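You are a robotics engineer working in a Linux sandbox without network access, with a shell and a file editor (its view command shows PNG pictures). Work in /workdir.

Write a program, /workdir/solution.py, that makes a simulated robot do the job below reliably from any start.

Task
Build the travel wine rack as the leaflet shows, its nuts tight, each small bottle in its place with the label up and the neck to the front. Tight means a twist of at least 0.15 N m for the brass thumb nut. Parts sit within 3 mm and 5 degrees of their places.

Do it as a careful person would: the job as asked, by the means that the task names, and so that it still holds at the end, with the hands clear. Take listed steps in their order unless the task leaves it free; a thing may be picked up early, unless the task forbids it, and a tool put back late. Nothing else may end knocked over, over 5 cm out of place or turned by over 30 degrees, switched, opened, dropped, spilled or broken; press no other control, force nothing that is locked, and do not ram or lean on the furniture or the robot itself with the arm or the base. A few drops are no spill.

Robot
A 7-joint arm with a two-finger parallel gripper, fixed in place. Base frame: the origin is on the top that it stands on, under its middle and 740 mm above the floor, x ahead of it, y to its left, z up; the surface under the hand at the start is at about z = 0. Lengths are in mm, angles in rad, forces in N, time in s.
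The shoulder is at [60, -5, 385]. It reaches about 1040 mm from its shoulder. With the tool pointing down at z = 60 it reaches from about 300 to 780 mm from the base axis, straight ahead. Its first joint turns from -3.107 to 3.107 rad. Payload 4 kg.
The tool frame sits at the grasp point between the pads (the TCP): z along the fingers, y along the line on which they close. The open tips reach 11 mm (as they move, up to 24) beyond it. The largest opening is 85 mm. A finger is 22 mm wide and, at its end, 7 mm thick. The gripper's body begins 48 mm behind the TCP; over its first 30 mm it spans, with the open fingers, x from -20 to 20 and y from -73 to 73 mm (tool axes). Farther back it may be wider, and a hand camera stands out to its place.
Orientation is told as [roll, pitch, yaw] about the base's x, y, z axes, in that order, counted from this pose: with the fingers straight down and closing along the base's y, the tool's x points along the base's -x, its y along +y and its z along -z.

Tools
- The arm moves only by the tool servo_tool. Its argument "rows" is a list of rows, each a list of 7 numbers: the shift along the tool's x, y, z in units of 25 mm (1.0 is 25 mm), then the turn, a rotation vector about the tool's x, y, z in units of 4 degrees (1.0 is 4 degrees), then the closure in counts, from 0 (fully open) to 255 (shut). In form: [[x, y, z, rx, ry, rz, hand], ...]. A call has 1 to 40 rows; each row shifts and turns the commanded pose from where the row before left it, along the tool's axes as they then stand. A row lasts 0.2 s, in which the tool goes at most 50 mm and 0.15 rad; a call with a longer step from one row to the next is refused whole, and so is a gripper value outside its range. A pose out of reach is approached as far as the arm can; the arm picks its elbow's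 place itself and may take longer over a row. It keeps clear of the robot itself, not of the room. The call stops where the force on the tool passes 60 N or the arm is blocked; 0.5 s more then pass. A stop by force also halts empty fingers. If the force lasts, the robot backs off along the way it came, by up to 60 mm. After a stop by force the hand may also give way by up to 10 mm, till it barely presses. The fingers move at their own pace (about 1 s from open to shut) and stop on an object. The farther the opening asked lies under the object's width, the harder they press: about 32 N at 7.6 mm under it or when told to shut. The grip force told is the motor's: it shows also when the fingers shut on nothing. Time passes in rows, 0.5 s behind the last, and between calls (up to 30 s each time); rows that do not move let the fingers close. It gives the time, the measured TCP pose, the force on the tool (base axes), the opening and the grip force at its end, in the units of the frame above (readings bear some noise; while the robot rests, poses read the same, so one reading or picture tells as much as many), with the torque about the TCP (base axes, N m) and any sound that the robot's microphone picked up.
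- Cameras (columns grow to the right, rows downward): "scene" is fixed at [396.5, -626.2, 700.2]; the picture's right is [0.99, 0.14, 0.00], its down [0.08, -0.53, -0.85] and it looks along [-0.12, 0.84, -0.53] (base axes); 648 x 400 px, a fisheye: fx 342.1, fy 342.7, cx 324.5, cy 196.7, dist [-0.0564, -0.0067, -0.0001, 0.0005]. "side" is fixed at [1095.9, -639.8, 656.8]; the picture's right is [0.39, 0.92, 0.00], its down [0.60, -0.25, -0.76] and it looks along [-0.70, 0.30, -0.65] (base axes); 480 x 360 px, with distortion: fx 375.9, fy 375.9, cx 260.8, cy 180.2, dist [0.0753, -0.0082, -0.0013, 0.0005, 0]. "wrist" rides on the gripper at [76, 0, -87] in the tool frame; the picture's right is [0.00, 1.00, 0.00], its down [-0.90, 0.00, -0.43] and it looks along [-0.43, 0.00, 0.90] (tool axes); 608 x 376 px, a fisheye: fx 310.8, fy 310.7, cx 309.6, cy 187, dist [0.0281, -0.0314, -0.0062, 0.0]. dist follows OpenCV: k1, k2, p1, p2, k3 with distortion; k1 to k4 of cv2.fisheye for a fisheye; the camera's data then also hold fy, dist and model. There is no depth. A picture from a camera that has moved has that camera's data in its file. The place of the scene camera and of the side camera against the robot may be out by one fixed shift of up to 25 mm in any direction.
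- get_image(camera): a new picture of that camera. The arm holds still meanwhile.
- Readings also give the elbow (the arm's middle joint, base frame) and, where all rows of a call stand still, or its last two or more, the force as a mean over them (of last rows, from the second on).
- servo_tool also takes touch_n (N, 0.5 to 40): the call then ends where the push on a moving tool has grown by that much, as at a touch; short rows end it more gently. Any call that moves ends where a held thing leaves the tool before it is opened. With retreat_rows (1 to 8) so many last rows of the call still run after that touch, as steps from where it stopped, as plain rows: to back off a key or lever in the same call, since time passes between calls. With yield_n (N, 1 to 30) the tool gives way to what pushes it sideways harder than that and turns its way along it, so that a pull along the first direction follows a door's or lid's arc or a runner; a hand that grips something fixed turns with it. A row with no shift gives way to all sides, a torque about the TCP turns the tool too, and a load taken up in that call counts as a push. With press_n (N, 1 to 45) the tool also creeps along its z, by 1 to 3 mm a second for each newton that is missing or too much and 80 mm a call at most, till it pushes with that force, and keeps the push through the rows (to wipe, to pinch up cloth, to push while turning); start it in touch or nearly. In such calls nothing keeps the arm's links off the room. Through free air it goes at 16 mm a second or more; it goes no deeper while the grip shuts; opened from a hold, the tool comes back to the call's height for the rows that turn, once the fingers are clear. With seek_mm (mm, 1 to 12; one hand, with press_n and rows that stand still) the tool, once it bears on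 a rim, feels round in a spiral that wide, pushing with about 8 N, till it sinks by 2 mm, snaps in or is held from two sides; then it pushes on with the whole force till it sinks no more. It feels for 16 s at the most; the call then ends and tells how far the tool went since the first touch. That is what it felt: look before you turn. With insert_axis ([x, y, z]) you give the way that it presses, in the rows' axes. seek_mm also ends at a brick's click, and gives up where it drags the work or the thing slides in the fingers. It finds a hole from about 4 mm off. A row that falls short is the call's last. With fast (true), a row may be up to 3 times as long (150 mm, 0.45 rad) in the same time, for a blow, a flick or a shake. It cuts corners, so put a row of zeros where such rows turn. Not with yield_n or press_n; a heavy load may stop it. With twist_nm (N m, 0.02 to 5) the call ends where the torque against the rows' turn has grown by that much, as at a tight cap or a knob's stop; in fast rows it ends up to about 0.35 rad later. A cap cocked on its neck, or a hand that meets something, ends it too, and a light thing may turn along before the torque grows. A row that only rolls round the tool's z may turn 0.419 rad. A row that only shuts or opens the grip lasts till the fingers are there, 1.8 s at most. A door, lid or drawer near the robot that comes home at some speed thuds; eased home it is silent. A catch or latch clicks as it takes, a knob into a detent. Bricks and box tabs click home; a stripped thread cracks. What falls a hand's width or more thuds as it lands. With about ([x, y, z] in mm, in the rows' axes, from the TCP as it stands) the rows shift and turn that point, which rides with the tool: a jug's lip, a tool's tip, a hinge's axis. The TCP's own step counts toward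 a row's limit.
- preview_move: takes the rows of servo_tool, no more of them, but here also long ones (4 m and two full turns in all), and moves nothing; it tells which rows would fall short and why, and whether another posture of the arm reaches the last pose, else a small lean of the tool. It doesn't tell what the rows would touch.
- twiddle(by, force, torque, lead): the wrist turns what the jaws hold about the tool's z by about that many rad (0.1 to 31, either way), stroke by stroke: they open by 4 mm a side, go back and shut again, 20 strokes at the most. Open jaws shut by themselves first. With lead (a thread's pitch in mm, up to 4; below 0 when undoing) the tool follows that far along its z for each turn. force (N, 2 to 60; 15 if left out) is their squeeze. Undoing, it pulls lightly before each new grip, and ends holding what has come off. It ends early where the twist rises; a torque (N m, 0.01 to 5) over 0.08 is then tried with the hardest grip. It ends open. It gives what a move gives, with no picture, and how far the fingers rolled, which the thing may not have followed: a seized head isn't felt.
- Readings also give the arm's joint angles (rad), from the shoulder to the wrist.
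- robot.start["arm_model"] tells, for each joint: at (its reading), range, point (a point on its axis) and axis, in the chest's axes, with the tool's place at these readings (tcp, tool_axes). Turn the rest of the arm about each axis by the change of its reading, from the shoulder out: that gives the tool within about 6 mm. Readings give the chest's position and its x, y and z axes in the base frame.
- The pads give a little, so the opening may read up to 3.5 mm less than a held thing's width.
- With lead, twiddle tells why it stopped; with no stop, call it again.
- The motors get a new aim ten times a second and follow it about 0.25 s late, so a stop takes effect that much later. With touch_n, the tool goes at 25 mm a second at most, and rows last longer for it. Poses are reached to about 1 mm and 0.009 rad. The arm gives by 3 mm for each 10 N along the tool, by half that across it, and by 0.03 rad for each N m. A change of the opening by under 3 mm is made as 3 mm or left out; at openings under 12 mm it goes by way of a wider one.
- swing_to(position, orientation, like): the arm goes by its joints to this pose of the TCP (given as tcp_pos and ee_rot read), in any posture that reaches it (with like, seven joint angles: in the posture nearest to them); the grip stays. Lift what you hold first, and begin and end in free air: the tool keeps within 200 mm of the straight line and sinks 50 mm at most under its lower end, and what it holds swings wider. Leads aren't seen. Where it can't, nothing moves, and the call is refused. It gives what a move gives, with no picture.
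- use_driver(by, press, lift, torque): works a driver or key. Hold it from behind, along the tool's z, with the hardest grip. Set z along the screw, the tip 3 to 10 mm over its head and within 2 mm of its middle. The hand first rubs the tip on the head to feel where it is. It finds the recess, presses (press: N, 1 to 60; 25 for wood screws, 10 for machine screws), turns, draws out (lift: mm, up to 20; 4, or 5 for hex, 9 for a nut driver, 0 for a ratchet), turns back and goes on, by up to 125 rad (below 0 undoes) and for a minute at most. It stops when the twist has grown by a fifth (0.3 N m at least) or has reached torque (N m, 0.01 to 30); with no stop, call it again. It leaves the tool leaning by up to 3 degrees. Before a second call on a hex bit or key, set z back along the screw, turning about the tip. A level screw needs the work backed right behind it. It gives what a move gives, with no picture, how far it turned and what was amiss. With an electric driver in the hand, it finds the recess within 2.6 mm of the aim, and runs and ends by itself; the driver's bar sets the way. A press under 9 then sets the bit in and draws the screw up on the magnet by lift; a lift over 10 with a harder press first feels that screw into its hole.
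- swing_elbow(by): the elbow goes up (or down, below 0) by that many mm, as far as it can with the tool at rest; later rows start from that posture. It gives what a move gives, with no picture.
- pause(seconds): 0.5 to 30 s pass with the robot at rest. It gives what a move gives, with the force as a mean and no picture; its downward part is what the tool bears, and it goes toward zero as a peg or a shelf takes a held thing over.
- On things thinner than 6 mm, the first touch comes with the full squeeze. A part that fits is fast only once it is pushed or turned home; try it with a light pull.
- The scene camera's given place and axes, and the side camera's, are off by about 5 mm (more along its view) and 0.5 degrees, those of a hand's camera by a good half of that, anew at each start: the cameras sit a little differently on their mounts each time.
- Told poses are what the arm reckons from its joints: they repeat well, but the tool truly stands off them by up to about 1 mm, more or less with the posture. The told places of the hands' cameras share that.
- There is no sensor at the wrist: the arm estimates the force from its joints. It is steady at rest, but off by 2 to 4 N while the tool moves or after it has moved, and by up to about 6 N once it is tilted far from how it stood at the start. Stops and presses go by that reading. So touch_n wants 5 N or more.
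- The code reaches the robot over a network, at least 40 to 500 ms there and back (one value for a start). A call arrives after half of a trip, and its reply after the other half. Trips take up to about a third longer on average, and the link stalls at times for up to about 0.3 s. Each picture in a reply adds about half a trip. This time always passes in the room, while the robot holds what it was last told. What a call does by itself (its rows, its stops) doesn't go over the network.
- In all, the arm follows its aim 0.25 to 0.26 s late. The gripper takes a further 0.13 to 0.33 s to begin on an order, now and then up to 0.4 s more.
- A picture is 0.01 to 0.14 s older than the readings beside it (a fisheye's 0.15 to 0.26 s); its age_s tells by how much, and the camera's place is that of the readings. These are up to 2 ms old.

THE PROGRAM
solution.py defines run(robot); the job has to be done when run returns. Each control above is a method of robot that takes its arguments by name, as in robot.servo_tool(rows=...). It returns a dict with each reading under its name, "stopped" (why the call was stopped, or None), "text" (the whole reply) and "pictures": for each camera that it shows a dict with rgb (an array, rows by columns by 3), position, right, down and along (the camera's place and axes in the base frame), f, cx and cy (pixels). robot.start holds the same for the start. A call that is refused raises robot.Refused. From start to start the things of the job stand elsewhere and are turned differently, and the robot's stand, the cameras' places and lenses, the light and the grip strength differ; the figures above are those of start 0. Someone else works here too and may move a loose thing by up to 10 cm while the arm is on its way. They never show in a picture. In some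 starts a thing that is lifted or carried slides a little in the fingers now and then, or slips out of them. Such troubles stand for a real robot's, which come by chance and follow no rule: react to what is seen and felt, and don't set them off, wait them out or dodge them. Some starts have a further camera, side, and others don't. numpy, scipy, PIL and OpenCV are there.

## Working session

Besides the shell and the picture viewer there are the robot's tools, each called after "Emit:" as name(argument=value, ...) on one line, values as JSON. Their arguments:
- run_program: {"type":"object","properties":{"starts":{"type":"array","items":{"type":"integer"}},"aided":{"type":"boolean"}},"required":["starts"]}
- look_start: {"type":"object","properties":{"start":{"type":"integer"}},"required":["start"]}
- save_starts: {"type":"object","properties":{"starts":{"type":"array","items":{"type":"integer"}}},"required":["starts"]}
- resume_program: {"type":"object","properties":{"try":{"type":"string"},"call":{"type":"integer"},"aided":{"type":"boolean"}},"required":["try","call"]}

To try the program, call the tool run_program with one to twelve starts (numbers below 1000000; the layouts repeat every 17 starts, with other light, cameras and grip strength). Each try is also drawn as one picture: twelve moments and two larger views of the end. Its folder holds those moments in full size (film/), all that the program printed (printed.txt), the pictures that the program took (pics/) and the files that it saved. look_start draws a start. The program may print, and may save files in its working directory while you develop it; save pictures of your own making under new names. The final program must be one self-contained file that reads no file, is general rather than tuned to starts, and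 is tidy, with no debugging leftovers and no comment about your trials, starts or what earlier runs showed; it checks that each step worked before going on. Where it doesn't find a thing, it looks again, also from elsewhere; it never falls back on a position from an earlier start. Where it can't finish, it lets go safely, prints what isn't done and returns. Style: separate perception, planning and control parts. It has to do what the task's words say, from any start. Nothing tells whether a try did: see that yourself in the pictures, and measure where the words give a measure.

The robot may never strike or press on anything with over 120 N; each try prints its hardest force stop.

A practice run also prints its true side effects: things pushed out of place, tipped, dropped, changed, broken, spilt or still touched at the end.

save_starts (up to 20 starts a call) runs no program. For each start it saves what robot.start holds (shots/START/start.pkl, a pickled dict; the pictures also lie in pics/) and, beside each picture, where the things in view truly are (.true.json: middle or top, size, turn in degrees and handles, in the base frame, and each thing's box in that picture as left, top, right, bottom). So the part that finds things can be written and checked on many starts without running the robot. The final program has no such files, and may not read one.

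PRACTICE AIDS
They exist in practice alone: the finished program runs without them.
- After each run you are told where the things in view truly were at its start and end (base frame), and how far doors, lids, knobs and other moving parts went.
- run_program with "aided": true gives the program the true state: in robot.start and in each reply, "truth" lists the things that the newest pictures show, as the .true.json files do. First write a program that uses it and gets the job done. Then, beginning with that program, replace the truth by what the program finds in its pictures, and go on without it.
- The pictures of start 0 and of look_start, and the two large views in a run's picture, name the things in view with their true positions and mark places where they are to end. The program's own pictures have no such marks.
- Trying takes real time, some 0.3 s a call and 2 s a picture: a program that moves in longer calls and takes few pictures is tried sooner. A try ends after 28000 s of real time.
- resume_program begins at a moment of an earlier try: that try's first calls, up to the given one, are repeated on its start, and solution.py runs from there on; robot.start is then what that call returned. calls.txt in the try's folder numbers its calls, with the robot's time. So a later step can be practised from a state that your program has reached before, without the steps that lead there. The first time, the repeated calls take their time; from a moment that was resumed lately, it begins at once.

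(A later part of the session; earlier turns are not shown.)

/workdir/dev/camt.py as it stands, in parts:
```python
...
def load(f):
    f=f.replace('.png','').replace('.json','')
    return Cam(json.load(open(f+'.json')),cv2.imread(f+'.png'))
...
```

```bash
cd /workdir; cat src/a_head.py src/b_cam.py src/c_shapes.py
```

```text
"""Builds the travel wine rack: rails, bottles, spacers, rails, nuts, bottles.

The file has five parts: what is known of the parts and the hand, perception,
planning, control, and the job itself.  Lengths are in mm, angles in rad.
"""
import cv2
import numpy as np
from scipy import ndimage
from scipy.optimize import least_squares
from scipy.spatial.transform import Rotation

# =============================================================================
# Knowledge: the kit, the leaflet and the hand
# =============================================================================
# The rack's frame: origin on the table under the slab's middle, x to the right
# and y to the back as seen from the front, which bears the brass strip.
SLAB = np.array([270.0, 150.0, 15.0])
ROD_X, ROD_Y, ROD_R, ROD_TOP = 118.0, 40.0, 3.0, 136.0
STRIP_HALF = 65.0

# A rail's frame: origin under its middle, x along it.
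RAIL = np.array([260.0, 16.0, 30.0])
HOLE_R = 3.3
CRADLE_PITCH, CRADLE_R, CRADLE_DEPTH = 68.0, 25.0, 12.0

# Spacers and nuts have their origin under their middle.
SPACER_R, SPACER_H, BORE_R = 7.3, 52.0, 3.7
NUT_R, NUT_H, NUT_WALL = 10.5, 22.0, 12.0
THREAD_PITCH = 1.0

# A bottle's frame: origin in its middle, x to the neck, z through the label.
BOTTLE_R, BOTTLE_HALF, CAP_R = 24.5, 95.0, 12.6
LABEL_X, LABEL_ARC = (-65.0, 10.0), 1.25
SHOULDER_X, CAP_X = 24.0, 55.0

TRAY_Z = 5.0

TOOL_DOWN = np.diag([-1.0, 1.0, -1.0])
UP = np.array([0.0, 0.0, 1.0])


class Trouble(Exception):
    """A step that could not be done."""


def turn(vector):
    return Rotation.from_rotvec(vector).as_matrix()


def wrap(angle, period=2 * np.pi):
    return (angle + period / 2) % period - period / 2


class Pose:
    """A rigid placement.  Called on points, it carries them to the outer frame."""

    def __init__(self, p=(0, 0, 0), R=np.eye(3)):
        self.p, self.R = np.array(p, float), np.array(R, float)

    @staticmethod
    def flat(x, y, z, yaw=0.0):
        return Pose([x, y, z], turn([0, 0, yaw]))

    def __call__(self, points):
        return np.asarray(points, float) @ self.R.T + self.p

    def __matmul__(self, other):
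        return Pose(self(other.p), self.R @ other.R)

    @property
    def inverse(self):
        return Pose(-self.R.T @ self.p, self.R.T)

    @property
    def yaw(self):
        return np.arctan2(self.R[1, 0], self.R[0, 0])

    def shifted(self, by):
        return Pose(self.p + by, self.R)

    def nudged(self, step):
        """This pose, shifted and turned along its own axes."""
        return self @ Pose(step[:3], turn(step[3:6]))

    def step_to(self, other):
        rel = self.inverse @ other
        return np.concatenate([rel.p, Rotation.from_matrix(rel.R).as_rotvec()])


def box(xs, ys, zs):
    return np.array([[x, y, z] for x in xs for y in ys for z in zs], float)


def tip_reach(opening):
    """How far the fingertips reach beyond the TCP at this opening."""
    return np.sqrt(57.3 ** 2 - (opening / 2 - 5.6) ** 2) - 32.9


def finger_hulls(opening):
    """The fingers and their knuckles as convex point sets in the tool frame."""
    half, tip = opening / 2, tip_reach(opening)
    hulls = []
    for side in (-1, 1):
        hulls.append(np.vstack([box((-11, 11), (side * half, side * (half + 8)), (tip, tip - 38)),
                                box((-9, 9), (side * (half + 15),), (tip - 8, tip - 38))]))
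        hulls.append(np.vstack([box((-11, 11), (side * half, side * (half + 15)), (tip - 33,)),
                                box((-20, 20), (side * (half + 1), side * (half + 32)), (tip - 43,)),
                                box((-20, 20), (side * 5, side * 66), (-80,))]))
    return hulls


# =============================================================================
# Perception: pictures
# =============================================================================
class View:
    """One picture of the wrist camera, with the tool's pose when it was taken."""

    def __init__(self, picture, tool, opening, mount):
        self.rgb = np.ascontiguousarray(picture["rgb"][..., :3])
        u, _, vt = np.linalg.svd(np.array([picture[k] for k in ("right", "down", "along")], float).T)
        self.told = Pose(picture["position"], u @ vt)
        self.focal = np.array([picture["f"], picture.get("fy", picture["f"])], float)
        self.centre = np.array([picture["cx"], picture["cy"]], float)
        self.dist = np.array(picture.get("dist", [0, 0, 0, 0]), float)
        self.tool, self.opening = tool, opening
        self.remount(mount)
        r, g, b = np.moveaxis(self.rgb.astype(np.float32), 2, 0)
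        self.channels = np.dstack([(r + 2 * g + b) / 4, r - g, (r + g) / 2 - b])
        self.free = self._lens_mask() & ~self.covered([tool(h) for h in finger_hulls(opening)], 4)

    def remount(self, mount):
        """Applies the measured error of the camera's mount."""
        self.camera = self.told.nudged(mount)

    def _stretch(self, angle):
        return 1 + sum(k * angle ** (2 * i + 2) for i, k in enumerate(self.dist))

    def project(self, points):
        q = (np.asarray(points, float) - self.camera.p) @ self.camera.R
        radius = np.maximum(np.hypot(q[..., 0], q[..., 1]), 1e-9)
        angle = np.minimum(np.arctan2(radius, q[..., 2]), 1.3)
        return self.centre + self.focal * q[..., :2] * (angle * self._stretch(angle) / radius)[..., None]

    def rays(self, pixels):
        q = (np.asarray(pixels, float) - self.centre) / self.focal
        radius = np.maximum(np.hypot(q[..., 0], q[..., 1]), 1e-9)
        angle = radius
        for _ in range(8):
            angle = radius / self._stretch(angle)
        local = np.concatenate([q * (np.sin(angle) / radius)[..., None], np.cos(angle)[..., None]], -1)
        return local @ self.camera.R.T

    def on_level(self, pixels, z):
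        rays = self.rays(pixels)
        return self.camera.p + rays * ((z - self.camera.p[2]) / rays[..., 2])[..., None]

    def _lens_mask(self):
        rows, cols = np.indices(self.rgb.shape[:2])
        mask = np.hypot(cols - self.centre[0], rows - self.centre[1]) < 0.98 * self.focal[0]
        mask[:3] = mask[-3:] = False
        mask[:, :3] = mask[:, -3:] = False
        return mask

    def covered(self, hulls, margin=2):
        """The pixels behind which these convex point sets stand."""
        mask = np.zeros(self.rgb.shape[:2], np.uint8)
        for hull in hulls:
            pixels = self.project(hull).astype(np.float32)
            cv2.fillConvexPoly(mask, np.round(cv2.convexHull(pixels)).astype(np.int32), 1)
        return cv2.dilate(mask, np.ones((2 * margin + 1,) * 2, np.uint8)) > 0

    def sample(self, image, pixels):
        flat = pixels.reshape(-1, pixels.shape[-2], 2).astype(np.float32)
        values = cv2.remap(image, flat[..., 0], flat[..., 1], cv2.INTER_LINEAR, borderMode=cv2.BORDER_REPLICATE)
        return values.reshape(pixels.shape[:-1] + image.shape[2:])

    @staticmethod
    def inside(mask, pixels):
        col, row = np.moveaxis(np.round(pixels).astype(int), -1, 0)
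        within = (col >= 0) & (col < mask.shape[1]) & (row >= 0) & (row < mask.shape[0])
        return within & mask[np.clip(row, 0, mask.shape[0] - 1), np.clip(col, 0, mask.shape[1] - 1)]


# =============================================================================
# Perception: the outlines that the parts show to an eye, in their own frames
# =============================================================================
class Edge:
    """A curve of a part.  `out` points away from the part, where it is a border."""

    def __init__(self, points, out=None, weight=1.0, tag=""):
        self.points, self.weight, self.tag = np.asarray(points, float), weight, tag
        self.out = np.zeros_like(self.points) + (0 if out is None else out)


def line(a, b, spacing=2.0):
    count = max(3, int(np.linalg.norm(np.subtract(b, a)) / spacing))
    return np.linspace(a, b, count)


def spokes(first, last, count):
    angles = np.linspace(first, last, count)
    return np.column_stack([np.cos(angles), np.sin(angles), np.zeros(count)])


def grazing(eye, radius):
    """The bearing of an eye from the z axis, and half the arc it sees of a cylinder."""
    return np.arctan2(eye[1], eye[0]), np.arccos(min(1.0, radius / max(np.hypot(eye[0], eye[1]), 1e-6)))


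def flanks(eye, radius, low, high, spacing=1.5, **how):
    """The two side lines of a cylinder round the z axis."""
    bearing, half = grazing(eye, radius)
    if half < 0.5:
        return []
    return [Edge(line(low * UP, high * UP, spacing) + radius * out, out, **how)
            for out in spokes(bearing - half, bearing + half, 2)]


def rim(radius, z, first=0.0, last=2 * np.pi, border=1.0, spacing=1.2, **how):
    out = spokes(first, last, max(5, int(radius * (last - first) / spacing)))
    return Edge(radius * out + z * UP, border * out, **how)


def near_rim(eye, radius, z, share=0.85, **how):
    bearing, half = grazing(eye, radius)
    return [rim(radius, z, bearing - share * half, bearing + share * half, **how)] if half > 0.5 else []


def placed(edges, pose):
    return [Edge(pose(e.points), e.out @ pose.R.T, e.weight, e.tag) for e in edges]


def slab_edges(eye):
    x, y, z = SLAB * [0.5, 0.5, 1]
    edges = []
    for s in (-1, 1):
        edges.append(Edge(line([4 - x, s * y, z], [x - 4, s * y, z], 3), [0, s, 0], tag="slab"))
        edges.append(Edge(line([s * x, 4 - y, z], [s * x, y - 4, z], 3), [s, 0, 0], tag="slab"))
    return edges


def rod_edges(eye, x, y, bare_from):
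    foot = Pose([x, y, 0])
    eye = foot.inverse(eye)
    edges = flanks(eye, ROD_R, bare_from + 3, ROD_TOP - 1.5, 2.5, tag="rod")
    bearing, _ = grazing(eye, ROD_R)
    edges.append(rim(ROD_R - 0.3, ROD_TOP - 0.3, bearing + 1.8, bearing + 2 * np.pi - 1.8, tag="tip"))
    return placed(edges, foot)


def rail_top(x):
    """The height of a rail's top along it."""
    across = np.abs(x - CRADLE_PITCH * np.clip(np.round(x / CRADLE_PITCH), -1, 1))
    hollow = np.sqrt(np.maximum(CRADLE_R ** 2 - across ** 2, 0)) - CRADLE_R + CRADLE_DEPTH
    return RAIL[2] - np.maximum(hollow, 0)


def rail_edges(eye):
    x, y, z = RAIL * [0.5, 0.5, 1]
    xs = np.linspace(2 - x, x - 2, 130)
    lip = np.sqrt(CRADLE_R ** 2 - (CRADLE_R - CRADLE_DEPTH) ** 2)
    edges = []
    for s in (-1, 1):
        wall_seen = s * eye[1] > y + 0.05 * eye[2]
        top = np.column_stack([xs, np.full(len(xs), s * y), rail_top(xs)])
        if wall_seen:
            edges.append(Edge(top, weight=0.5, tag="ridge"))
            edges.append(Edge(line([2 - x, s * y, 0], [x - 2, s * y, 0]), [0, s, 0], 0.5, "foot"))
        else:
            edges.append(Edge(top, [0, s, 0], tag="top"))
        if s * eye[0] < x:
            edges.append(Edge(line([s * x, 1.5 - y, z], [s * x, y - 1.5, z], 1.5), [s, 0, 0], tag="end"))
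        edges += placed([rim(HOLE_R, z, border=0, weight=1.5, tag="hole")], Pose([s * ROD_X, 0, 0]))
        for middle in (-CRADLE_PITCH, 0, CRADLE_PITCH):
            at = middle + s * lip
            edges.append(Edge(line([at, 1.5 - y, z], [at, y - 1.5, z], 1.5), tag="lip"))
    return edges


def spacer_edges(eye):
    edges = flanks(eye, SPACER_R, 1.5, SPACER_H - 1.5, tag="flank")
    edges += near_rim(eye, SPACER_R, 0.2, weight=0.7, tag="foot")
    bearing, half = grazing(eye, SPACER_R)
    edges.append(rim(SPACER_R, SPACER_H - 0.2, bearing + half, bearing + 2 * np.pi - half, tag="top"))
    edges.append(rim(BORE_R, SPACER_H - 0.3, border=0, weight=0.4, tag="bore"))
    return edges


def nut_edges(eye):
    edges = flanks(eye, NUT_R, 1.5, NUT_WALL - 1, 1.2, tag="flank")
    edges += near_rim(eye, NUT_R, 0.3, tag="foot")
    radii = np.array([NUT_R, NUT_R, NUT_H - NUT_WALL])
    sight = (eye - NUT_WALL * UP) / radii
    distance = np.linalg.norm(sight)
    side = np.cross(sight, UP + 1e-6)
    side /= np.linalg.norm(side)
    over = np.cross(side, sight / distance)
    arc = spokes(-0.05, np.pi + 0.05, 28)
    out = arc[:, :1] * side + arc[:, 1:2] * over
    dome = sight / distance ** 2 + out * np.sqrt(1 - distance ** -2)
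    return edges + [Edge(dome * radii + NUT_WALL * UP, out, tag="dome")]


def bottle_edges(eye):
    """Worked out with the bottle stood on its foot, its label towards x."""
    lying = Pose(R=[[0, 0, 1], [0, -1, 0], [1, 0, 0]])
    eye = lying.inverse(eye)
    bearing, half = grazing(eye, BOTTLE_R)
    edges = flanks(eye, BOTTLE_R, 4 - BOTTLE_HALF, SHOULDER_X, 3, weight=0.5, tag="body")
    edges += flanks(eye, CAP_R, CAP_X + 2, BOTTLE_HALF - 2, 2, tag="cap")
    edges += near_rim(eye, CAP_R, CAP_X, 0.7, border=0, tag="collar")
    edges += near_rim(eye, CAP_R, BOTTLE_HALF, 0.7, border=0, tag="crown")
    edges += near_rim(eye, BOTTLE_R - 0.5, -BOTTLE_HALF, 0.7, border=0, weight=0.4, spacing=2, tag="heel")
    first, last = max(0.08 - LABEL_ARC, bearing - 0.85 * half), min(LABEL_ARC - 0.08, bearing + 0.85 * half)
    if last > first + 0.2:
        edges += [rim(BOTTLE_R, at, first, last, 0, 1.5, tag="label%d" % i) for i, at in enumerate(LABEL_X)]
    for side in (-LABEL_ARC, LABEL_ARC):
        if abs(wrap(side - bearing)) < 0.8 * half:
            seam = line((LABEL_X[0] + 2) * UP, (LABEL_X[1] - 2) * UP, 3)
            edges.append(Edge(seam + BOTTLE_R * spokes(side, side, 1), tag="seam"))
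    return placed(edges, lying)
```

```bash
cd /workdir; cat src/d_fit.py src/m_plan.py src/p_arm.py
```

```text
# =============================================================================
# Perception: fitting an outline to pictures
# =============================================================================
PROFILE_STEP = 0.5


class Probes:
    """Edge strength across a part's predicted outline in one picture."""

    def __init__(self, view, free, edges, pose, reach):
        self.offsets = np.arange(-reach, reach + 0.01, PROFILE_STEP)
        across = np.arange(-reach - 0.5, reach + 0.51, PROFILE_STEP)
        parts = []
        for edge in edges:
            world = pose(edge.points)
            pixels = view.project(world)
            along = np.gradient(pixels, axis=0)
            length = np.maximum(np.linalg.norm(along, axis=1), 1e-6)
            normal = along[:, ::-1] * [1, -1] / length[:, None]
            seen = view.inside(free, pixels) & view.inside(free, pixels + 2 * normal) \
                & view.inside(free, pixels - 2 * normal)
            if seen.sum() < 3:
                continue
            profile = view.sample(view.channels, pixels[:, None] + across[:, None] * normal[:, None])
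            slope = ndimage.uniform_filter1d(profile[:, 2:] - profile[:, :-2], 3, axis=0, mode="nearest")
            outward = np.sign(((view.project(world + 0.1 * edge.out @ pose.R.T) - pixels) * normal).sum(1))
            weight = edge.weight * np.minimum(length / 2, 1)
            columns = (edge.points, pixels, normal, outward, weight, np.linalg.norm(slope, axis=2),
                       np.full(len(pixels), edge.tag))
            parts.append([column[seen] for column in columns])
        self.count = sum(len(part[0]) for part in parts)
        if not self.count:
            return
        (self.points, self.pixels, self.normal, self.outward, self.weight, self.strength,
         self.tags) = (np.concatenate(column) for column in zip(*parts))
        sizes = np.array([1e-2] * 3 + [1e-4] * 3)
        self.slopes = np.column_stack([
            ((view.project(pose.nudged(step)(self.points)) - self.pixels) * self.normal).sum(1) / size
            for step, size in zip(np.diag(sizes), sizes)] + [self.outward])

    def support(self, steps):
        """How well the picture bears out the outline after each of these steps."""
        index = np.round((steps @ self.slopes[:, :6].T - self.offsets[0]) / PROFILE_STEP).astype(int)
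        level = self.strength / (self.strength + 8.0)
        level = np.pad(level - level.mean(1, keepdims=True), ((0, 0), (1, 1)))
        return level[np.arange(self.count), np.clip(index + 1, 0, level.shape[1] - 1)] @ self.weight

    def peaks(self, spread):
        """The offset and the strength of the likeliest edge on each probe."""
        s = self.strength
        is_peak = (s[:, 1:-1] >= s[:, :-2]) & (s[:, 1:-1] > s[:, 2:])
        merit = is_peak * s[:, 1:-1] * np.exp(-0.5 * (self.offsets[1:-1] / spread) ** 2)
        best, rows = merit.argmax(1) + 1, np.arange(self.count)
        a, b, c = s[rows, best - 1], s[rows, best], s[rows, best + 1]
        fine = np.clip(0.5 * (a - c) / np.minimum(a - 2 * b + c, -1e-6), -0.5, 0.5)
        return self.offsets[best] + PROFILE_STEP * fine, b * (merit.max(1) > 0)


class Fit:
    """A pose, the share of the outline that was found there, and the pose's doubt."""

    def __init__(self, pose, quality=0.0, doubt=np.full(6, np.inf), shares=None):
        self.pose, self.quality, self.doubt, self.shares = pose, quality, doubt, shares or {}


def fit_outline(shape, views, pose, slack, search=None, hidden=None):
    """Fits a part's pose to the edges in some pictures.

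    shape(eye) gives its outline, `slack` how far each of its six coordinates is
    trusted, `search` how far to try each of them first, and hidden(view) what
    stands in front of it.
    """
    masks = [view.free & ~view.covered(hidden(view)) if hidden else view.free for view in views]

    def probe(at, reach):
        found = [Probes(view, mask, shape(at.inverse(view.camera.p)), at, reach) for view, mask in zip(views, masks)]
        return [probes for probes in found if probes.count]

    if search is not None:
        pose = search_outline(probe, pose, np.asarray(search, float))
    prior, bloom = pose, 0.0
    firmness = 1 / np.append(np.maximum(slack, 1e-6), 0.5) ** 2
    for spread in (2.0, 1.5, 1.2, 1.0, 1.0):
        probes = probe(pose, 4.0)
        if not probes:
            return Fit(pose)
        offset, strength = np.concatenate([p.peaks(spread + 0.5) for p in probes], axis=1)
        slopes = np.concatenate([p.slopes for p in probes])
        weight = np.concatenate([p.weight for p in probes])
        home = np.append(pose.step_to(prior), 0)
        step = np.append(np.zeros(6), bloom)
        for _ in range(4):
            miss = offset - slopes @ step
            trust = weight * strength ** 2 / (strength ** 2 + 36) / (1 + (2 * miss / spread) ** 2) ** 2
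            normal = (slopes.T * trust) @ slopes + np.diag(firmness)
            step = np.linalg.solve(normal, (slopes.T * trust) @ offset + firmness * home)
        pose, bloom = pose.nudged(step), step[6]
    found = (np.abs(miss) < 0.9) & (strength > 3)
    tags = np.concatenate([p.tags for p in probes])
    shares = {tag: found[tags == tag].mean() for tag in set(tags)}
    return Fit(pose, found @ weight / max(weight.sum(), 15), np.sqrt(np.diag(np.linalg.inv(normal)))[:6], shares)


def search_outline(probe, pose, search):
    """The best of a grid of poses round a guess, coarsely and then finely."""
    for _ in range(2):
        probes = probe(pose, 1.0)
        if not probes:
            break
        rates = np.percentile(np.abs(np.concatenate([p.slopes[:, :6] for p in probes])), 90, axis=0)
        spans = search * rates
        grain = max(1.0, (np.prod(2 * spans[spans > 0.5] + 1) / 4000) ** (1 / max(1, (spans > 0.5).sum())))
        counts = np.round(spans / grain).astype(int)
        axes = [np.linspace(-s, s, 2 * n + 1) if n else [0.0] for s, n in zip(search, counts)]
        steps = np.stack(np.meshgrid(*axes), -1).reshape(-1, 6)
        support = 0
        for p in probe(pose, np.ceil(min(45, np.linalg.norm(spans) + 3))):
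            p.strength = ndimage.maximum_filter1d(p.strength, 2 * int(grain - 0.01) + 1, axis=1)
            support = support + p.support(steps)
        pose = pose.nudged(steps[np.argmax(support)])
        search = np.minimum(search, (grain + 1.5) / np.maximum(rates, 1e-6))
    return pose


# =============================================================================
# Planning: poses of the hand, reach and paths
# =============================================================================
SHOULDER = np.array([60.0, 0.0, 385.0])
WRIST_BACK = 309.5
ARM_LONGEST, ARM_SHORTEST = 722.0, 255.0
CAMERA_AT = np.array([76.0, 0.0, -87.0])
CAMERA_SIGHT = np.array([-0.43, 0.0, 0.903])


def hand(point, yaw, pitch=0.0, roll=0.0):
    """The tool pointing down, then tipped.  Its camera looks along the yaw."""
    return Pose(point, Rotation.from_euler("yxz", [pitch, roll, yaw]).as_matrix() @ TOOL_DOWN)


def azimuth(point):
    return np.arctan2(point[1] - SHOULDER[1], point[0] - SHOULDER[0])


def lean_and_yaw(tool):
    """Splits a tool's orientation into a yaw and the lean that follows it."""
    axis = np.cross(UP, -tool.R[:, 2])
    size = np.linalg.norm(axis)
    lean = axis * np.arcsin(min(size, 1.0)) / max(size, 1e-9)
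    return lean, Pose(R=turn(-lean) @ tool.R @ TOOL_DOWN).yaw


def wrist_roll(tool):
    """About what the last joint reads at this pose, with the elbow upright."""
    return wrap(lean_and_yaw(tool)[1] - azimuth(tool([0, 0, -WRIST_BACK])) - np.pi)


def stretch(tool):
    return np.linalg.norm(tool([0, 0, -WRIST_BACK]) - SHOULDER)


def path(start, goal, roll_now, step):
    """Poses from start to goal, swung round the arm's column and never through
    the end stop of the last joint."""
    (lean0, yaw0), (lean1, yaw1) = lean_and_yaw(start), lean_and_yaw(goal)
    sweep = wrap(azimuth(goal.p) - azimuth(start.p))
    spin = wrap(yaw1 - yaw0)
    if abs(spin) > 0.3:
        spin += 2 * np.pi * np.round((wrist_roll(goal) - roll_now + sweep - spin) / (2 * np.pi))
    ends = [pose.p - SHOULDER for pose in (start, goal)]
    radii = [np.hypot(end[0], end[1]) for end in ends]
    length = np.linalg.norm([radii[1] - radii[0], sweep * max(radii), ends[1][2] - ends[0][2]])
    count = int(max(length / step, np.hypot(spin, np.linalg.norm(lean1 - lean0)) / 0.135)) + 1
    poses = []
    for share in np.arange(1, count + 1) / count:
        point = start.p + share * (goal.p - start.p)
        if abs(sweep) > 0.25:
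            bearing = azimuth(start.p) + share * sweep
            point[:2] = SHOULDER[:2] + np.interp(share, (0, 1), radii) * np.array([np.cos(bearing), np.sin(bearing)])
        poses.append(Pose(point, turn(lean0 + share * (lean1 - lean0)) @ turn([0, 0, yaw0 + share * spin]) @ TOOL_DOWN))
    return poses


def looking_at(point, yaw, distance, pitch=0.0, roll=0.0):
    """The tool pose that has this point in the middle of the wrist picture."""
    tool = hand([0, 0, 0], yaw, pitch, roll)
    return tool.shifted(point - tool(CAMERA_AT + distance * CAMERA_SIGHT))


# =============================================================================
# Control: the arm
# =============================================================================
OPEN, SHUT = 85.0, 0.0


class Arm:
    """Moves the hand, and keeps track of the pose that the robot was last told."""

    def __init__(self, robot):
        self.robot = robot
        self.mount = np.zeros(6)
        self.closure = 0
        self.dither = np.random.default_rng(0)
        self._note(robot.start)
        self.aim = self.tool

    def _note(self, reply):
        self.reply = reply
        self.tool = Pose(reply["tcp_pos"], Rotation.from_euler("xyz", reply["ee_rot"]).as_matrix() @ TOOL_DOWN)
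        self.opening = reply["gripper_width"]
        self.force = np.array(reply["contact_force"], float)
        self.torque = np.array(reply["wrist_torque"], float)
        self.joints = reply["joint angles"]
        return reply

    def call(self, tool, **arguments):
        """Uses a tool that leaves the hand wherever it sees fit."""
        reply = self._note(getattr(self.robot, tool)(**arguments))
        self.aim = self.tool
        return reply

    def _rows(self, poses):
        rows = []
        for pose in poses:
            step = self.aim.step_to(pose)
            rows.append([*(step[:3] / 25).tolist(), *(step[3:] / np.radians(4)).tolist(), self.closure])
            self.aim = pose
        return rows

    def follow(self, poses, **how):
        """Runs through the poses, one a row; tells why it stopped, if it did."""
        rows = self._rows(poses)
        for first in range(0, len(rows), 40):
            stopped = self._note(self.robot.servo_tool(rows=rows[first:first + 40], **how))["stopped"]
            if stopped:
                self.aim = self.tool
                return stopped
        return None

    def error(self):
        """Where the tool is against its aim, in the base's axes."""
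        return np.append(self.tool.p - self.aim.p, Rotation.from_matrix(self.tool.R @ self.aim.R.T).as_rotvec())

    def _adopt(self, error):
        self.aim = Pose(self.aim.p + error[:3], turn(error[3:]) @ self.aim.R)

    def move(self, *goals, step=45.0, rest=0, **how):
        poses, start, roll = [], self.aim, self.joints[6]
        for goal in goals:
            poses += path(start, goal, roll, step)
            if abs(wrap(lean_and_yaw(goal)[1] - lean_and_yaw(start)[1])) > 0.3:
                roll = wrist_roll(goal)
            start = goal
        return self.follow(poses + [start] * rest, **how)

    def land(self, goal, within=0.25, yaw_within=0.0015, tries=14):
        """Comes to rest on a pose more finely than the motors' least step, by
        leaving it along the axes that are still out and coming back."""
        limits = np.array([within, within, 1.0, 0.005, 0.005, yaw_within])
        least = np.array([0.55, 0.55, 1.0, 0.005, 0.005, 0.005])
        self.move(goal, rest=4)
        for attempt in range(tries):
            error = self.error()
            out = np.abs(error) > limits * (1 + max(0, attempt - 6) / 8)
            if not out.any():
                break
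            self._adopt(error * np.where(np.abs(error) > least, 0.7, 0.2) * out)
            away = out * self.dither.uniform(2, 4, 6) * self.dither.choice([-1, 1], 6)
            detour = Pose(goal.p + [away[0], away[1], abs(away[2])], turn(0.007 * away[3:]) @ goal.R)
            self.follow([detour] * 2 + [goal] * 5)
        return attempt

    def set_opening(self, width):
        self.closure = 255 if width <= 0 else int(np.clip(round((85.3 - width) / 0.335), 0, 255))

    def grip(self, width):
        self.set_opening(width)
        self.follow([self.aim])

    def look(self):
        picture = self.robot.get_image(camera="wrist")["pictures"]["wrist"]
        return View(picture, self.tool, self.opening, self.mount)

    def look_from(self, *goals):
        self.move(*goals, rest=6)
        return self.look()
```

```bash
cd /workdir; cat dev/dv.py dev/dbg.py dev/e7.py mont.py
```

```text
import sys,glob,json,time; sys.path.insert(0,'/workdir'); sys.path.insert(0,'/workdir/dev')
from mont import mont
for f in sorted(glob.glob('/workdir/src/[a-z]_*.py')): exec(compile(open(f).read(),f,'exec'))
np.set_printoptions(precision=2,suppress=True,linewidth=170)
M0=np.array([-1.04,-2.27,-2.11,-5.19e-3,.73e-3,2.37e-3])
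CAMT=Pose([76,0,-87.],np.array([[0,1,0],[-.9026,0,-.4305],[-.4305,0,.9026]]).T)
def LV(f,mount=M0,opening=85.3):
    d=json.load(open(f.replace('.png','.json'))); d['rgb']=cv2.imread(f)[...,::-1]
    u,_,vt=np.linalg.svd(np.array([d[k] for k in ('right','down','along')],float).T)
    return View(d,Pose(d['position'],u@vt)@CAMT.inverse,opening,mount)
def V(run,n,**k): return LV(glob.glob(f'/workdir/runs/{run:03d}_*/pics/{n:03d}_wrist.png')[0],**k)
def draw(view,items,s=2,crop=None,mask=False):
    im=cv2.resize(view.rgb[...,::-1],None,fx=s,fy=s,interpolation=cv2.INTER_CUBIC)
    if mask: im[cv2.resize((~view.free).astype(np.uint8),None,fx=s,fy=s,interpolation=0)>0,2]//=3
    allp=[]
    for shape,pose in items:
        for e in shape(pose.inverse(view.camera.p)):
            P=(view.project(pose(e.points))+.5)*s-.5; allp.append(P)
            for u in P: cv2.circle(im,(int(round(u[0])),int(round(u[1]))),1 if s>2.5 else 0,(255,0,255),-1)
    if crop:
        c=np.concatenate(allp).mean(0); im=cv2.getRectSubPix(im,(crop,crop),(float(c[0]),float(c[1])))
    return im
def ps(p): return np.concatenate([p.p,np.degrees(Rotation.from_matrix(p.R).as_euler('xyz'))])
def bytag(shape,views,pose):
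    """median edge offset in mm-ish per tag, outward positive"""
    o={}
    for v in views:
        p=Probes(v,v.free,shape(pose.inverse(v.camera.p)),pose,5.)
        if not p.count: continue
        off,s=p.peaks(2.5); sc=np.linalg.norm(pose(p.points)-v.camera.p,axis=1)/310
        for t,a,b,c,d,j in zip(p.tags,off,s,p.outward,sc,p.slopes):
            if b>4: o.setdefault(str(t),[]).append(a*c*d if c else a/j[0] if abs(j[0])>.3 else np.nan)
    return {k:(round(float(np.nanmedian(v)),2),len(v)) for k,v in o.items()}
np.set_printoptions(precision=2,suppress=True,linewidth=170)
M0=np.array([-1.04,-2.27,-2.11,-5.19e-3,.73e-3,2.37e-3])
def ps(p): return np.concatenate([p.p,np.degrees(Rotation.from_matrix(p.R).as_euler('xyz'))])
def show(a,tag=''):
    l=a.reply; print(tag,l['t'],l['tcp_pos'],a.error()*[1,1,1,57.3,57.3,57.3],'F',l['contact_force'],'T',l['wrist_torque'],'w',l['gripper_width'],l['grip_force'],l['stopped'],{k:v for k,v in l.items() if k not in ('stopped','text','t','tcp_pos','ee_rot','contact_force','wrist_torque','gripper_width','grip_force','joint angles','elbow','chest position','chest axes','truth','pictures','arm_model') and 'joints allow' not in k})
def base(eye,fr=15): return slab_edges(eye)+[e for x in(-118,118) for y in (-40,40) for e in rod_edges(eye,x,y,fr)]
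def inhand(a,v,H):
    f=fit_outline(rail_edges,[v],v.tool@H,[3,1,2,.001,.03,.01],[2,2,0,0,0,0])
    H2=v.tool.inverse@f.pose; print(' inhand',ps(Pose(R=TOOL_DOWN)@H2),round(f.quality,2),f.doubt*[1,1,1,57,57,57]); return H2
def run(robot):
    a=Arm(robot); a.mount=M0
    a.move(hand([300,-300,300],np.radians(29))); print(a.joints)
    a.call('swing_elbow',by=300); print(a.joints,a.reply['text'])
    P=Pose.flat(41,-424,5,.017)
    a.set_opening(36)
    v=a.look_from(hand([41,-424,200],0),hand([61,-424,140],0)); print(a.joints)
    f=fit_outline(rail_edges,[v],P,[3,3,.5,0,0,.03],[5,5,0,0,0,.03]); P=f.pose; print(ps(P),f.quality)
    G=hand(P([0,0,26]),P.yaw)
    a.move(G.shifted([0,0,40])); print(a.land(G,.3,.003)); show(a,'at')
    H=a.tool.inverse@P; print(ps(Pose(R=TOOL_DOWN)@H)); inhand(a,a.look(),H)
    a.grip(0); show(a,'grip')
    v=a.look_from(G.shifted([0,0,40])); show(a,'lift'); H=inhand(a,v,H)
    B=Pose.flat(359.9,-260.1,0,np.radians(-151.07)); y=B.yaw+np.pi
    a.move(G.shifted([0,0,150]))
    vs=[a.look_from(hand(B([x,0,180]),y)) for x in (110,-110,0)]
    for v in vs: H=inhand(a,v,H)
    hid=lambda v:[(v.tool@H)(box((x,x+65),(-8,8),(0,30))) for x in (-130,-65,0,65)]
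    f=fit_outline(base,vs,B,[3,3,1,0,0,.03],[3,3,0,0,0,.01],hid); B=f.pose; print('base',ps(B),f.quality,f.doubt)
    def tool(z,dx=0,dy=0,dyaw=0):
        r=B@Pose.flat(dx,40+dy,z,np.pi+np.radians(dyaw)); t=r@H.inverse
        return hand(t.p,lean_and_yaw(t)[1])
    for d in ((0,0,0),(0.5,0,0),(0,.5,0),(1,0,0),(0,1,0),(0,0,.3),(0,0,.5),(1.5,0,0),(0,1.5,0),(0,2.5,0),(0,0,1)):
        n=a.land(tool(141,*d)); show(a,'== %s land %d'%(d,n))
        a.move(tool(126,*d),step=3,touch_n=5); show(a,'  down'); print('  rail z',(a.tool@H).p[2])
        a.move(Pose(a.aim.p*[1,1,0]+[0,0,tool(141).p[2]],a.aim.R),step=10,rest=5); show(a,'  up'); H=inhand(a,a.look(),H)
import sys, cv2, numpy as np
def mont(files,out,cols=2,s=1.0):
    ims=[cv2.imread(f) if isinstance(f,str) else f for f in files]
    ims=[cv2.resize(i,None,fx=s,fy=s,interpolation=cv2.INTER_CUBIC) for i in ims]
    h=max(i.shape[0] for i in ims); w=max(i.shape[1] for i in ims)
    rows=(len(ims)+cols-1)//cols
    M=np.zeros((rows*h,cols*w,3),np.uint8)
    for k,i in enumerate(ims):
        M[(k//cols)*h:(k//cols)*h+i.shape[0],(k%cols)*w:(k%cols)*w+i.shape[1]]=i
    cv2.imwrite(out,M)
if __name__=='__main__':
    mont(sys.argv[4:],sys.argv[1],int(sys.argv[2]),float(sys.argv[3]))
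```

```bash
cd /workdir; python3 mont.py v/s0.png 2 1.4 start0/pics/000_scene.png start0/pics/000_wrist.png start0/pics/000_side.png; ls shots/0 shots/0/pics; python3 -c "
import json
d=json.load(open('shots/0/pics/000_scene.true.json'))
print(json.dumps(d)[:5000])"; ls runs; ls runs/00*/pics | head -150
```

```text
shots/0:
pics
start.pkl

shots/0/pics:
000_scene.json
000_scene.png
000_scene.true.json
000_side.json
000_side.png
000_side.true.json
000_wrist.json
000_wrist.png
000_wrist.true.json
{"time_s": 0.0, "things": [{"name": "marble rack base", "centre": [358.0, -259.0, 68.0], "size": [270.0, 151.0, 136.0], "yaw": -151.0, "tilt": 0, "foot_top_z": [0.0, 136.0], "box": [256, 312, 403, 421]}, {"name": "small green-labelled bottle", "centre": [-63.0, -290.0, 30.0], "size": [49.0, 49.0, 190.0], "yaw": -179.0, "tilt": 90, "foot_top_z": [5.0, 54.0], "box": [122, 305, 187, 387]}, {"name": "small red-labelled bottle", "centre": [11.0, -285.0, 30.0], "size": [49.0, 49.0, 190.0], "yaw": 1.0, "tilt": 90, "foot_top_z": [5.0, 54.0], "box": [144, 313, 208, 395]}, {"name": "small blue-labelled bottle", "centre": [85.0, -288.0, 30.0], "size": [49.0, 49.0, 190.0], "yaw": -179.0, "tilt": 90, "foot_top_z": [5.0, 54.0], "box": [176, 319, 237, 403]}, {"name": "walnut rail", "centre": [41.0, -424.0, 20.0], "size": [260.0, 16.0, 30.0], "yaw": 1.0, "tilt": 0, "foot_top_z": [5.0, 35.0], "box": [121, 379, 229, 426]}, {"name": "brass spacer", "centre": [151.0, -216.0, 31.0], "size": [15.0, 15.0, 52.0], "yaw": 1.0, "tilt": 0, "foot_top_z": [5.0, 57.0], "box": [236, 333, 246, 351]}, {"name": "walnut rail", "centre": [41.0, -478.0, 20.0], "size": [260.0, 16.0, 30.0], "yaw": 1.0, "tilt": 0, "foot_top_z": [5.0, 35.0], "box": [113, 396, 224, 448]}, {"name": "brass spacer", "centre": [151.0, -266.0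, 31.0], "size": [15.0, 15.0, 52.0], "yaw": 1.0, "tilt": 0, "foot_top_z": [5.0, 57.0], "box": [230, 350, 242, 368]}, {"name": "small white-labelled bottle", "centre": [783.0, -270.0, 30.0], "size": [49.0, 49.0, 190.0], "yaw": 0.0, "tilt": 90, "foot_top_z": [5.0, 54.0], "box": [480, 333, 545, 423]}, {"name": "small purple-labelled bottle", "centre": [709.0, -274.0, 30.0], "size": [49.0, 49.0, 190.0], "yaw": 180.0, "tilt": 90, "foot_top_z": [5.0, 54.0], "box": [453, 337, 510, 425]}, {"name": "small yellow-labelled bottle", "centre": [635.0, -270.0, 30.0], "size": [49.0, 49.0, 190.0], "yaw": 0.0, "tilt": 90, "foot_top_z": [5.0, 54.0], "box": [431, 340, 482, 425]}, {"name": "walnut rail", "centre": [681.0, -409.0, 20.0], "size": [260.0, 16.0, 30.0], "yaw": 0.0, "tilt": 0, "foot_top_z": [5.0, 35.0], "box": [407, 404, 536, 459]}, {"name": "brass spacer", "centre": [569.0, -202.0, 31.0], "size": [15.0, 15.0, 52.0], "yaw": 0.0, "tilt": 0, "foot_top_z": [5.0, 57.0], "box": [418, 348, 430, 365]}, {"name": "walnut rail", "centre": [681.0, -463.0, 20.0], "size": [260.0, 16.0, 30.0], "yaw": 0.0, "tilt": 0, "foot_top_z": [5.0, 35.0], "box": [405, 422, 541, 482]}, {"name": "brass spacer", "centre": [569.0, -252.0, 31.0], "size": [15.0, 15.0, 52.0], "yaw": 0.0, "tilt": 0, "foot_top_z": [5.0, 57.0], "box": [418, 366, 431, 382]}, {"name": "brass thumb nut", "centre": [152.0, -316.0, 16.0], "size": [22.0, 22.0, 22.0], "yaw": 1.0, "tilt": 0, "foot_top_z": [5.0, 27.0], "box": [225, 375, 238, 386]}]}
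002_start1
003_start0
004_start0
005_start0
006_start0
007_start0
008_start0
009_start0
runs/002_start1/pics:
000_scene.json
000_scene.png
000_side.json
000_side.png
000_wrist.json
000_wrist.png

runs/003_start0/pics:
000_scene.json
000_scene.png
000_side.json
000_side.png
000_wrist.json
000_wrist.png
002_wrist.json
002_wrist.png
004_wrist.json
004_wrist.png
007_wrist.json
007_wrist.png
009_wrist.json
009_wrist.png
011_wrist.json
011_wrist.png
013_wrist.json
013_wrist.png
016_wrist.json
016_wrist.png
018_wrist.json
018_wrist.png
020_wrist.json
020_wrist.png
023_wrist.json
023_wrist.png
025_wrist.json
025_wrist.png
027_wrist.json
027_wrist.png
030_wrist.json
030_wrist.png
032_wrist.json
032_wrist.png
035_wrist.json
035_wrist.png

runs/004_start0/pics:
000_scene.json
000_scene.png
000_side.json
000_side.png
000_wrist.json
000_wrist.png
004_wrist.json
004_wrist.png
006_wrist.json
006_wrist.png
008_wrist.json
008_wrist.png
010_wrist.json
010_wrist.png
013_wrist.json
013_wrist.png
015_wrist.json
015_wrist.png
017_wrist.json
017_wrist.png
019_wrist.json
019_wrist.png
022_wrist.json
022_wrist.png
024_wrist.json
024_wrist.png
028_wrist.json
028_wrist.png
034_wrist.json
034_wrist.png
039_wrist.json
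039_wrist.png
041_wrist.json
041_wrist.png
044_wrist.json
044_wrist.png

runs/005_start0/pics:
000_scene.json
000_scene.png
000_side.json
000_side.png
000_wrist.json
000_wrist.png
100_side.json
100_side.png
101_scene.json
101_scene.png
103_scene.json
103_scene.png
113_scene.json
113_scene.png
114_wrist.json
114_wrist.png
116_scene.json
116_scene.png

runs/006_start0/pics:
000_scene.json
000_scene.png
000_side.json
000_side.png
000_wrist.json
000_wrist.png
002_wrist.json
002_wrist.png
003_wrist.json
003_wrist.png
005_wrist.json
005_wrist.png

runs/007_start0/pics:
000_scene.json
000_scene.png
000_side.json
000_side.png
000_wrist.json
000_wrist.png

runs/008_start0/pics:
000_scene.json
000_scene.png
000_side.json
000_side.png
000_wrist.json
000_wrist.png
002_wrist.json
002_wrist.png
005_wrist.json
005_wrist.png
007_wrist.json
007_wrist.png
010_wrist.json
010_wrist.png
012_wrist.json
012_wrist.png
015_wrist.json
015_wrist.png
017_wrist.json
017_wrist.png
021_wrist.json
021_wrist.png
024_wrist.json
```

View /workdir/v/s0.png

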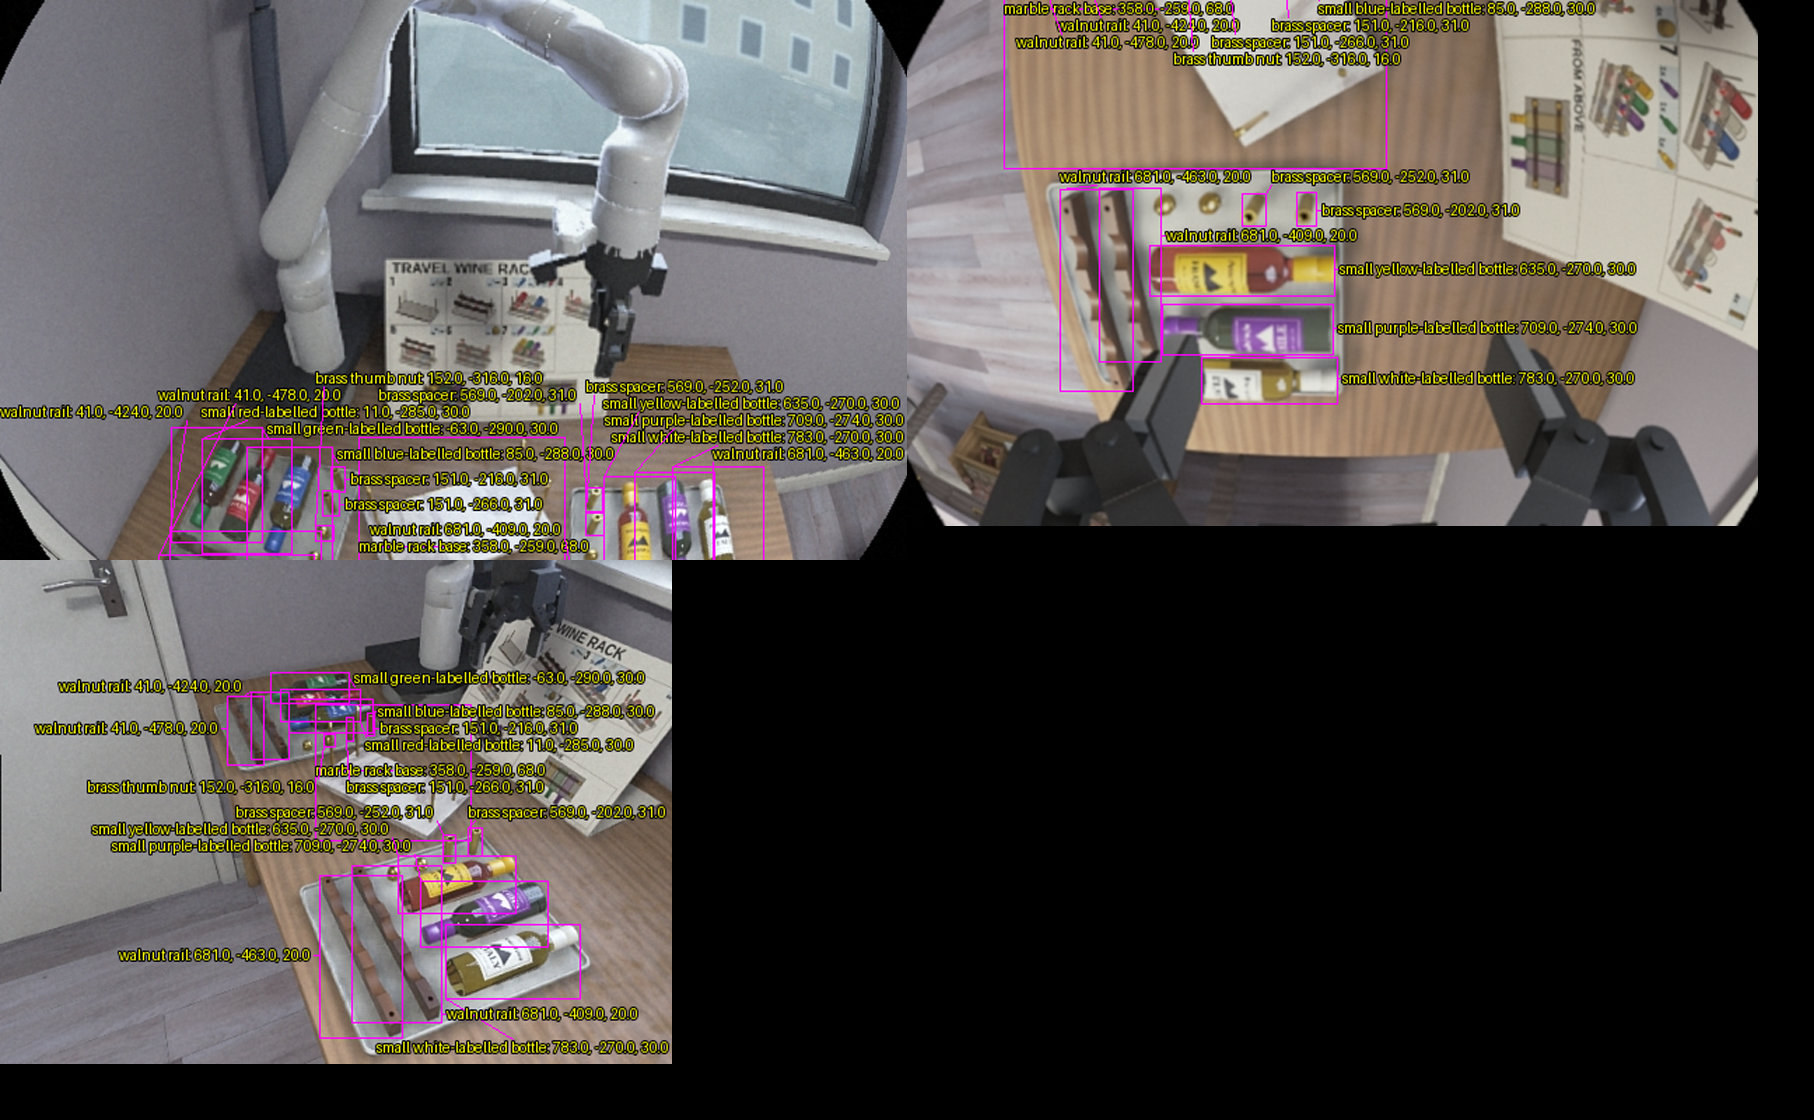

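```bash
cd /workdir; cat > dev/tab.py <<'E'
import json,glob,pickle,numpy as np
for s in range(17):
    th={}
    for f in glob.glob(f'shots/{s}/pics/*.true.json'):
        for t in json.load(open(f))['things']: th[(t['name'],tuple(t['centre']))]=t
    st=pickle.load(open(f'shots/{s}/start.pkl','rb'))
    o=[]
    for t in sorted(th.values(),key=lambda t:(t['name'].split()[-1],t['centre'][0])):
        n=t['name']; k='B' if 'base' in n else n.split()[1][:2] if 'bottle' in n else 'R' if 'rail' in n else 'S' if 'spacer' in n else 'N' if 'nut' in n else n
        if k in 'SN': continue
        o.append(f"{k}({t['centre'][0]:.0f},{t['centre'][1]:.0f},{t['yaw']:.0f})")
    print(s,[round(x) for x in st['tcp_pos']],round(st['ee_rot'][2],2),' '.join(o))
E
python3 dev/tab.py
```

```text
0 [517, -168, 335] 0.0 B(358,-259,-151) gr(-63,-290,-179) re(11,-285,1) bl(85,-288,-179) ye(635,-270,0) pu(709,-274,180) wh(783,-270,0) R(41,-424,1) R(41,-478,1) R(681,-409,0) R(681,-463,0)
1 [471, -105, 326] 0.0 B(413,-226,74) gr(-15,-271,177) re(60,-271,-3) bl(133,-280,177) ye(685,-270,0) pu(759,-274,180) wh(833,-270,0) R(76,-466,-3) R(79,-412,-3) R(731,-409,0) R(731,-463,0)
2 [274, -395, 350] 0.0 B(428,-220,88) gr(-83,-279,178) re(-8,-277,-2) bl(65,-283,178) ye(635,-270,0) pu(709,-274,180) wh(783,-270,0) R(14,-471,-2) R(16,-417,-2) R(681,-409,0) R(681,-463,0)
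3 [522, -151, 314] 0.0 B(462,-195,4) gr(35,-290,-175) re(108,-279,5) bl(182,-276,-175) ye(738,-264,0) pu(811,-269,180) wh(886,-265,0) R(149,-415,5) R(154,-468,5) R(782,-458,0) R(783,-404,0)
4 [522, -149, 350] 0.0 B(353,113,45) gr(118,-279,-132) re(165,-221,48) bl(217,-169,-132) ye(605,223,45) pu(660,272,-135) wh(709,327,45) R(286,-294,48) R(326,-331,48) R(735,157,45) R(774,119,45)
5 [299, -379, 265] 0.0 B(456,-217,-28) gr(26,-287,180) re(100,-284,0) bl(174,-288,180) ye(735,-270,0) pu(809,-274,180) wh(883,-270,0) R(127,-423,0) R(127,-477,0) R(781,-409,0) R(781,-463,0)
6 [391, -300, 273] 0.0 B(382,-220,-75) gr(-19,-265,173) re(55,-270,-7) bl(128,-283,173) ye(685,-270,0) pu(759,-274,180) wh(833,-270,0) R(59,-465,-7) R(66,-412,-7) R(731,-409,0) R(731,-463,0)
7 [314, -363, 331] 0.0 B(470,-250,52) gr(47,-286,-179) re(121,-281,1) bl(195,-284,-179) ye(735,-270,0) pu(809,-274,180) wh(883,-270,0) R(151,-419,1) R(152,-473,1) R(781,-409,0) R(781,-463,0)
8 [536, -90, 349] 0.0 B(365,-177,-20) gr(-81,-284,-174) re(-7,-272,6) bl(67,-268,-174) ye(635,-270,0) pu(709,-274,-180) wh(783,-270,0) R(36,-420,3) R(42,-461,6) R(681,-409,0) R(681,-463,0)
9 [524, 45, 353] -0.0 B(387,-255,64) gr(-62,-279,178) re(13,-278,-2) bl(86,-285,178) ye(635,-270,0) pu(709,-274,180) wh(783,-270,0) R(33,-472,-2) R(35,-418,-2) R(681,-409,0) R(681,-463,0)
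10 [338, -407, 249] 0.0 B(322,-213,-46) gr(-113,-281,-175) re(-39,-271,5) bl(35,-269,-175) ye(585,-270,0) pu(659,-274,180) wh(733,-270,0) R(0,-407,5) R(4,-461,5) R(631,-409,0) R(631,-463,0)
11 [277, -398, 343] 0.0 B(312,-248,-46) gr(-101,-274,180) re(-27,-270,0) bl(47,-274,180) ye(585,-270,0) pu(659,-274,180) wh(733,-270,0) R(1,-409,0) R(1,-463,0) R(631,-409,0) R(631,-463,0)
12 [542, -36, 326] 0.0 B(416,-272,99) gr(-1,-274,180) re(73,-270,0) bl(147,-274,180) ye(685,-270,0) pu(759,-274,180) wh(833,-270,0) R(101,-409,0) R(101,-463,0) R(731,-409,0) R(731,-463,0)
13 [484, -46, 307] 0.0 B(376,-167,83) gr(-2,-242,-177) re(72,-234,3) bl(146,-234,-177) ye(685,-220,0) pu(759,-224,180) wh(833,-220,0) R(107,-371,3) R(110,-425,3) R(731,-359,0) R(731,-413,0)
14 [149, -397, 327] 0.0 B(452,-214,-74) gr(27,-258,172) re(100,-265,-8) bl(173,-279,172) ye(735,-270,0) pu(809,-274,180) wh(883,-270,0) R(100,-460,-8) R(108,-406,-8) R(781,-409,0) R(781,-463,0)
15 [332, -390, 310] 0.0 B(459,-245,-146) gr(16,-277,-178) re(90,-271,2) bl(164,-272,-178) ye(735,-270,0) pu(809,-274,180) wh(883,-270,0) R(123,-409,2) R(124,-463,2) R(781,-409,0) R(781,-463,0)
16 [98, -521, 286] 0.0 B(405,-237,-75) gr(-5,-293,-177) re(69,-285,3) bl(143,-285,-177) ye(685,-270,0) pu(759,-274,180) wh(833,-270,0) R(104,-422,3) R(107,-476,3) R(731,-409,0) R(731,-463,0)
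```

```bash
cd /workdir; python3 mont.py v/s1.png 4 0.75 $(for s in 0 1 2 3 4 5 6 7 8 9 10 11 12 13 14 15 16; do echo shots/$s/pics/000_wrist.png; done)
```

```text
(no output)
```

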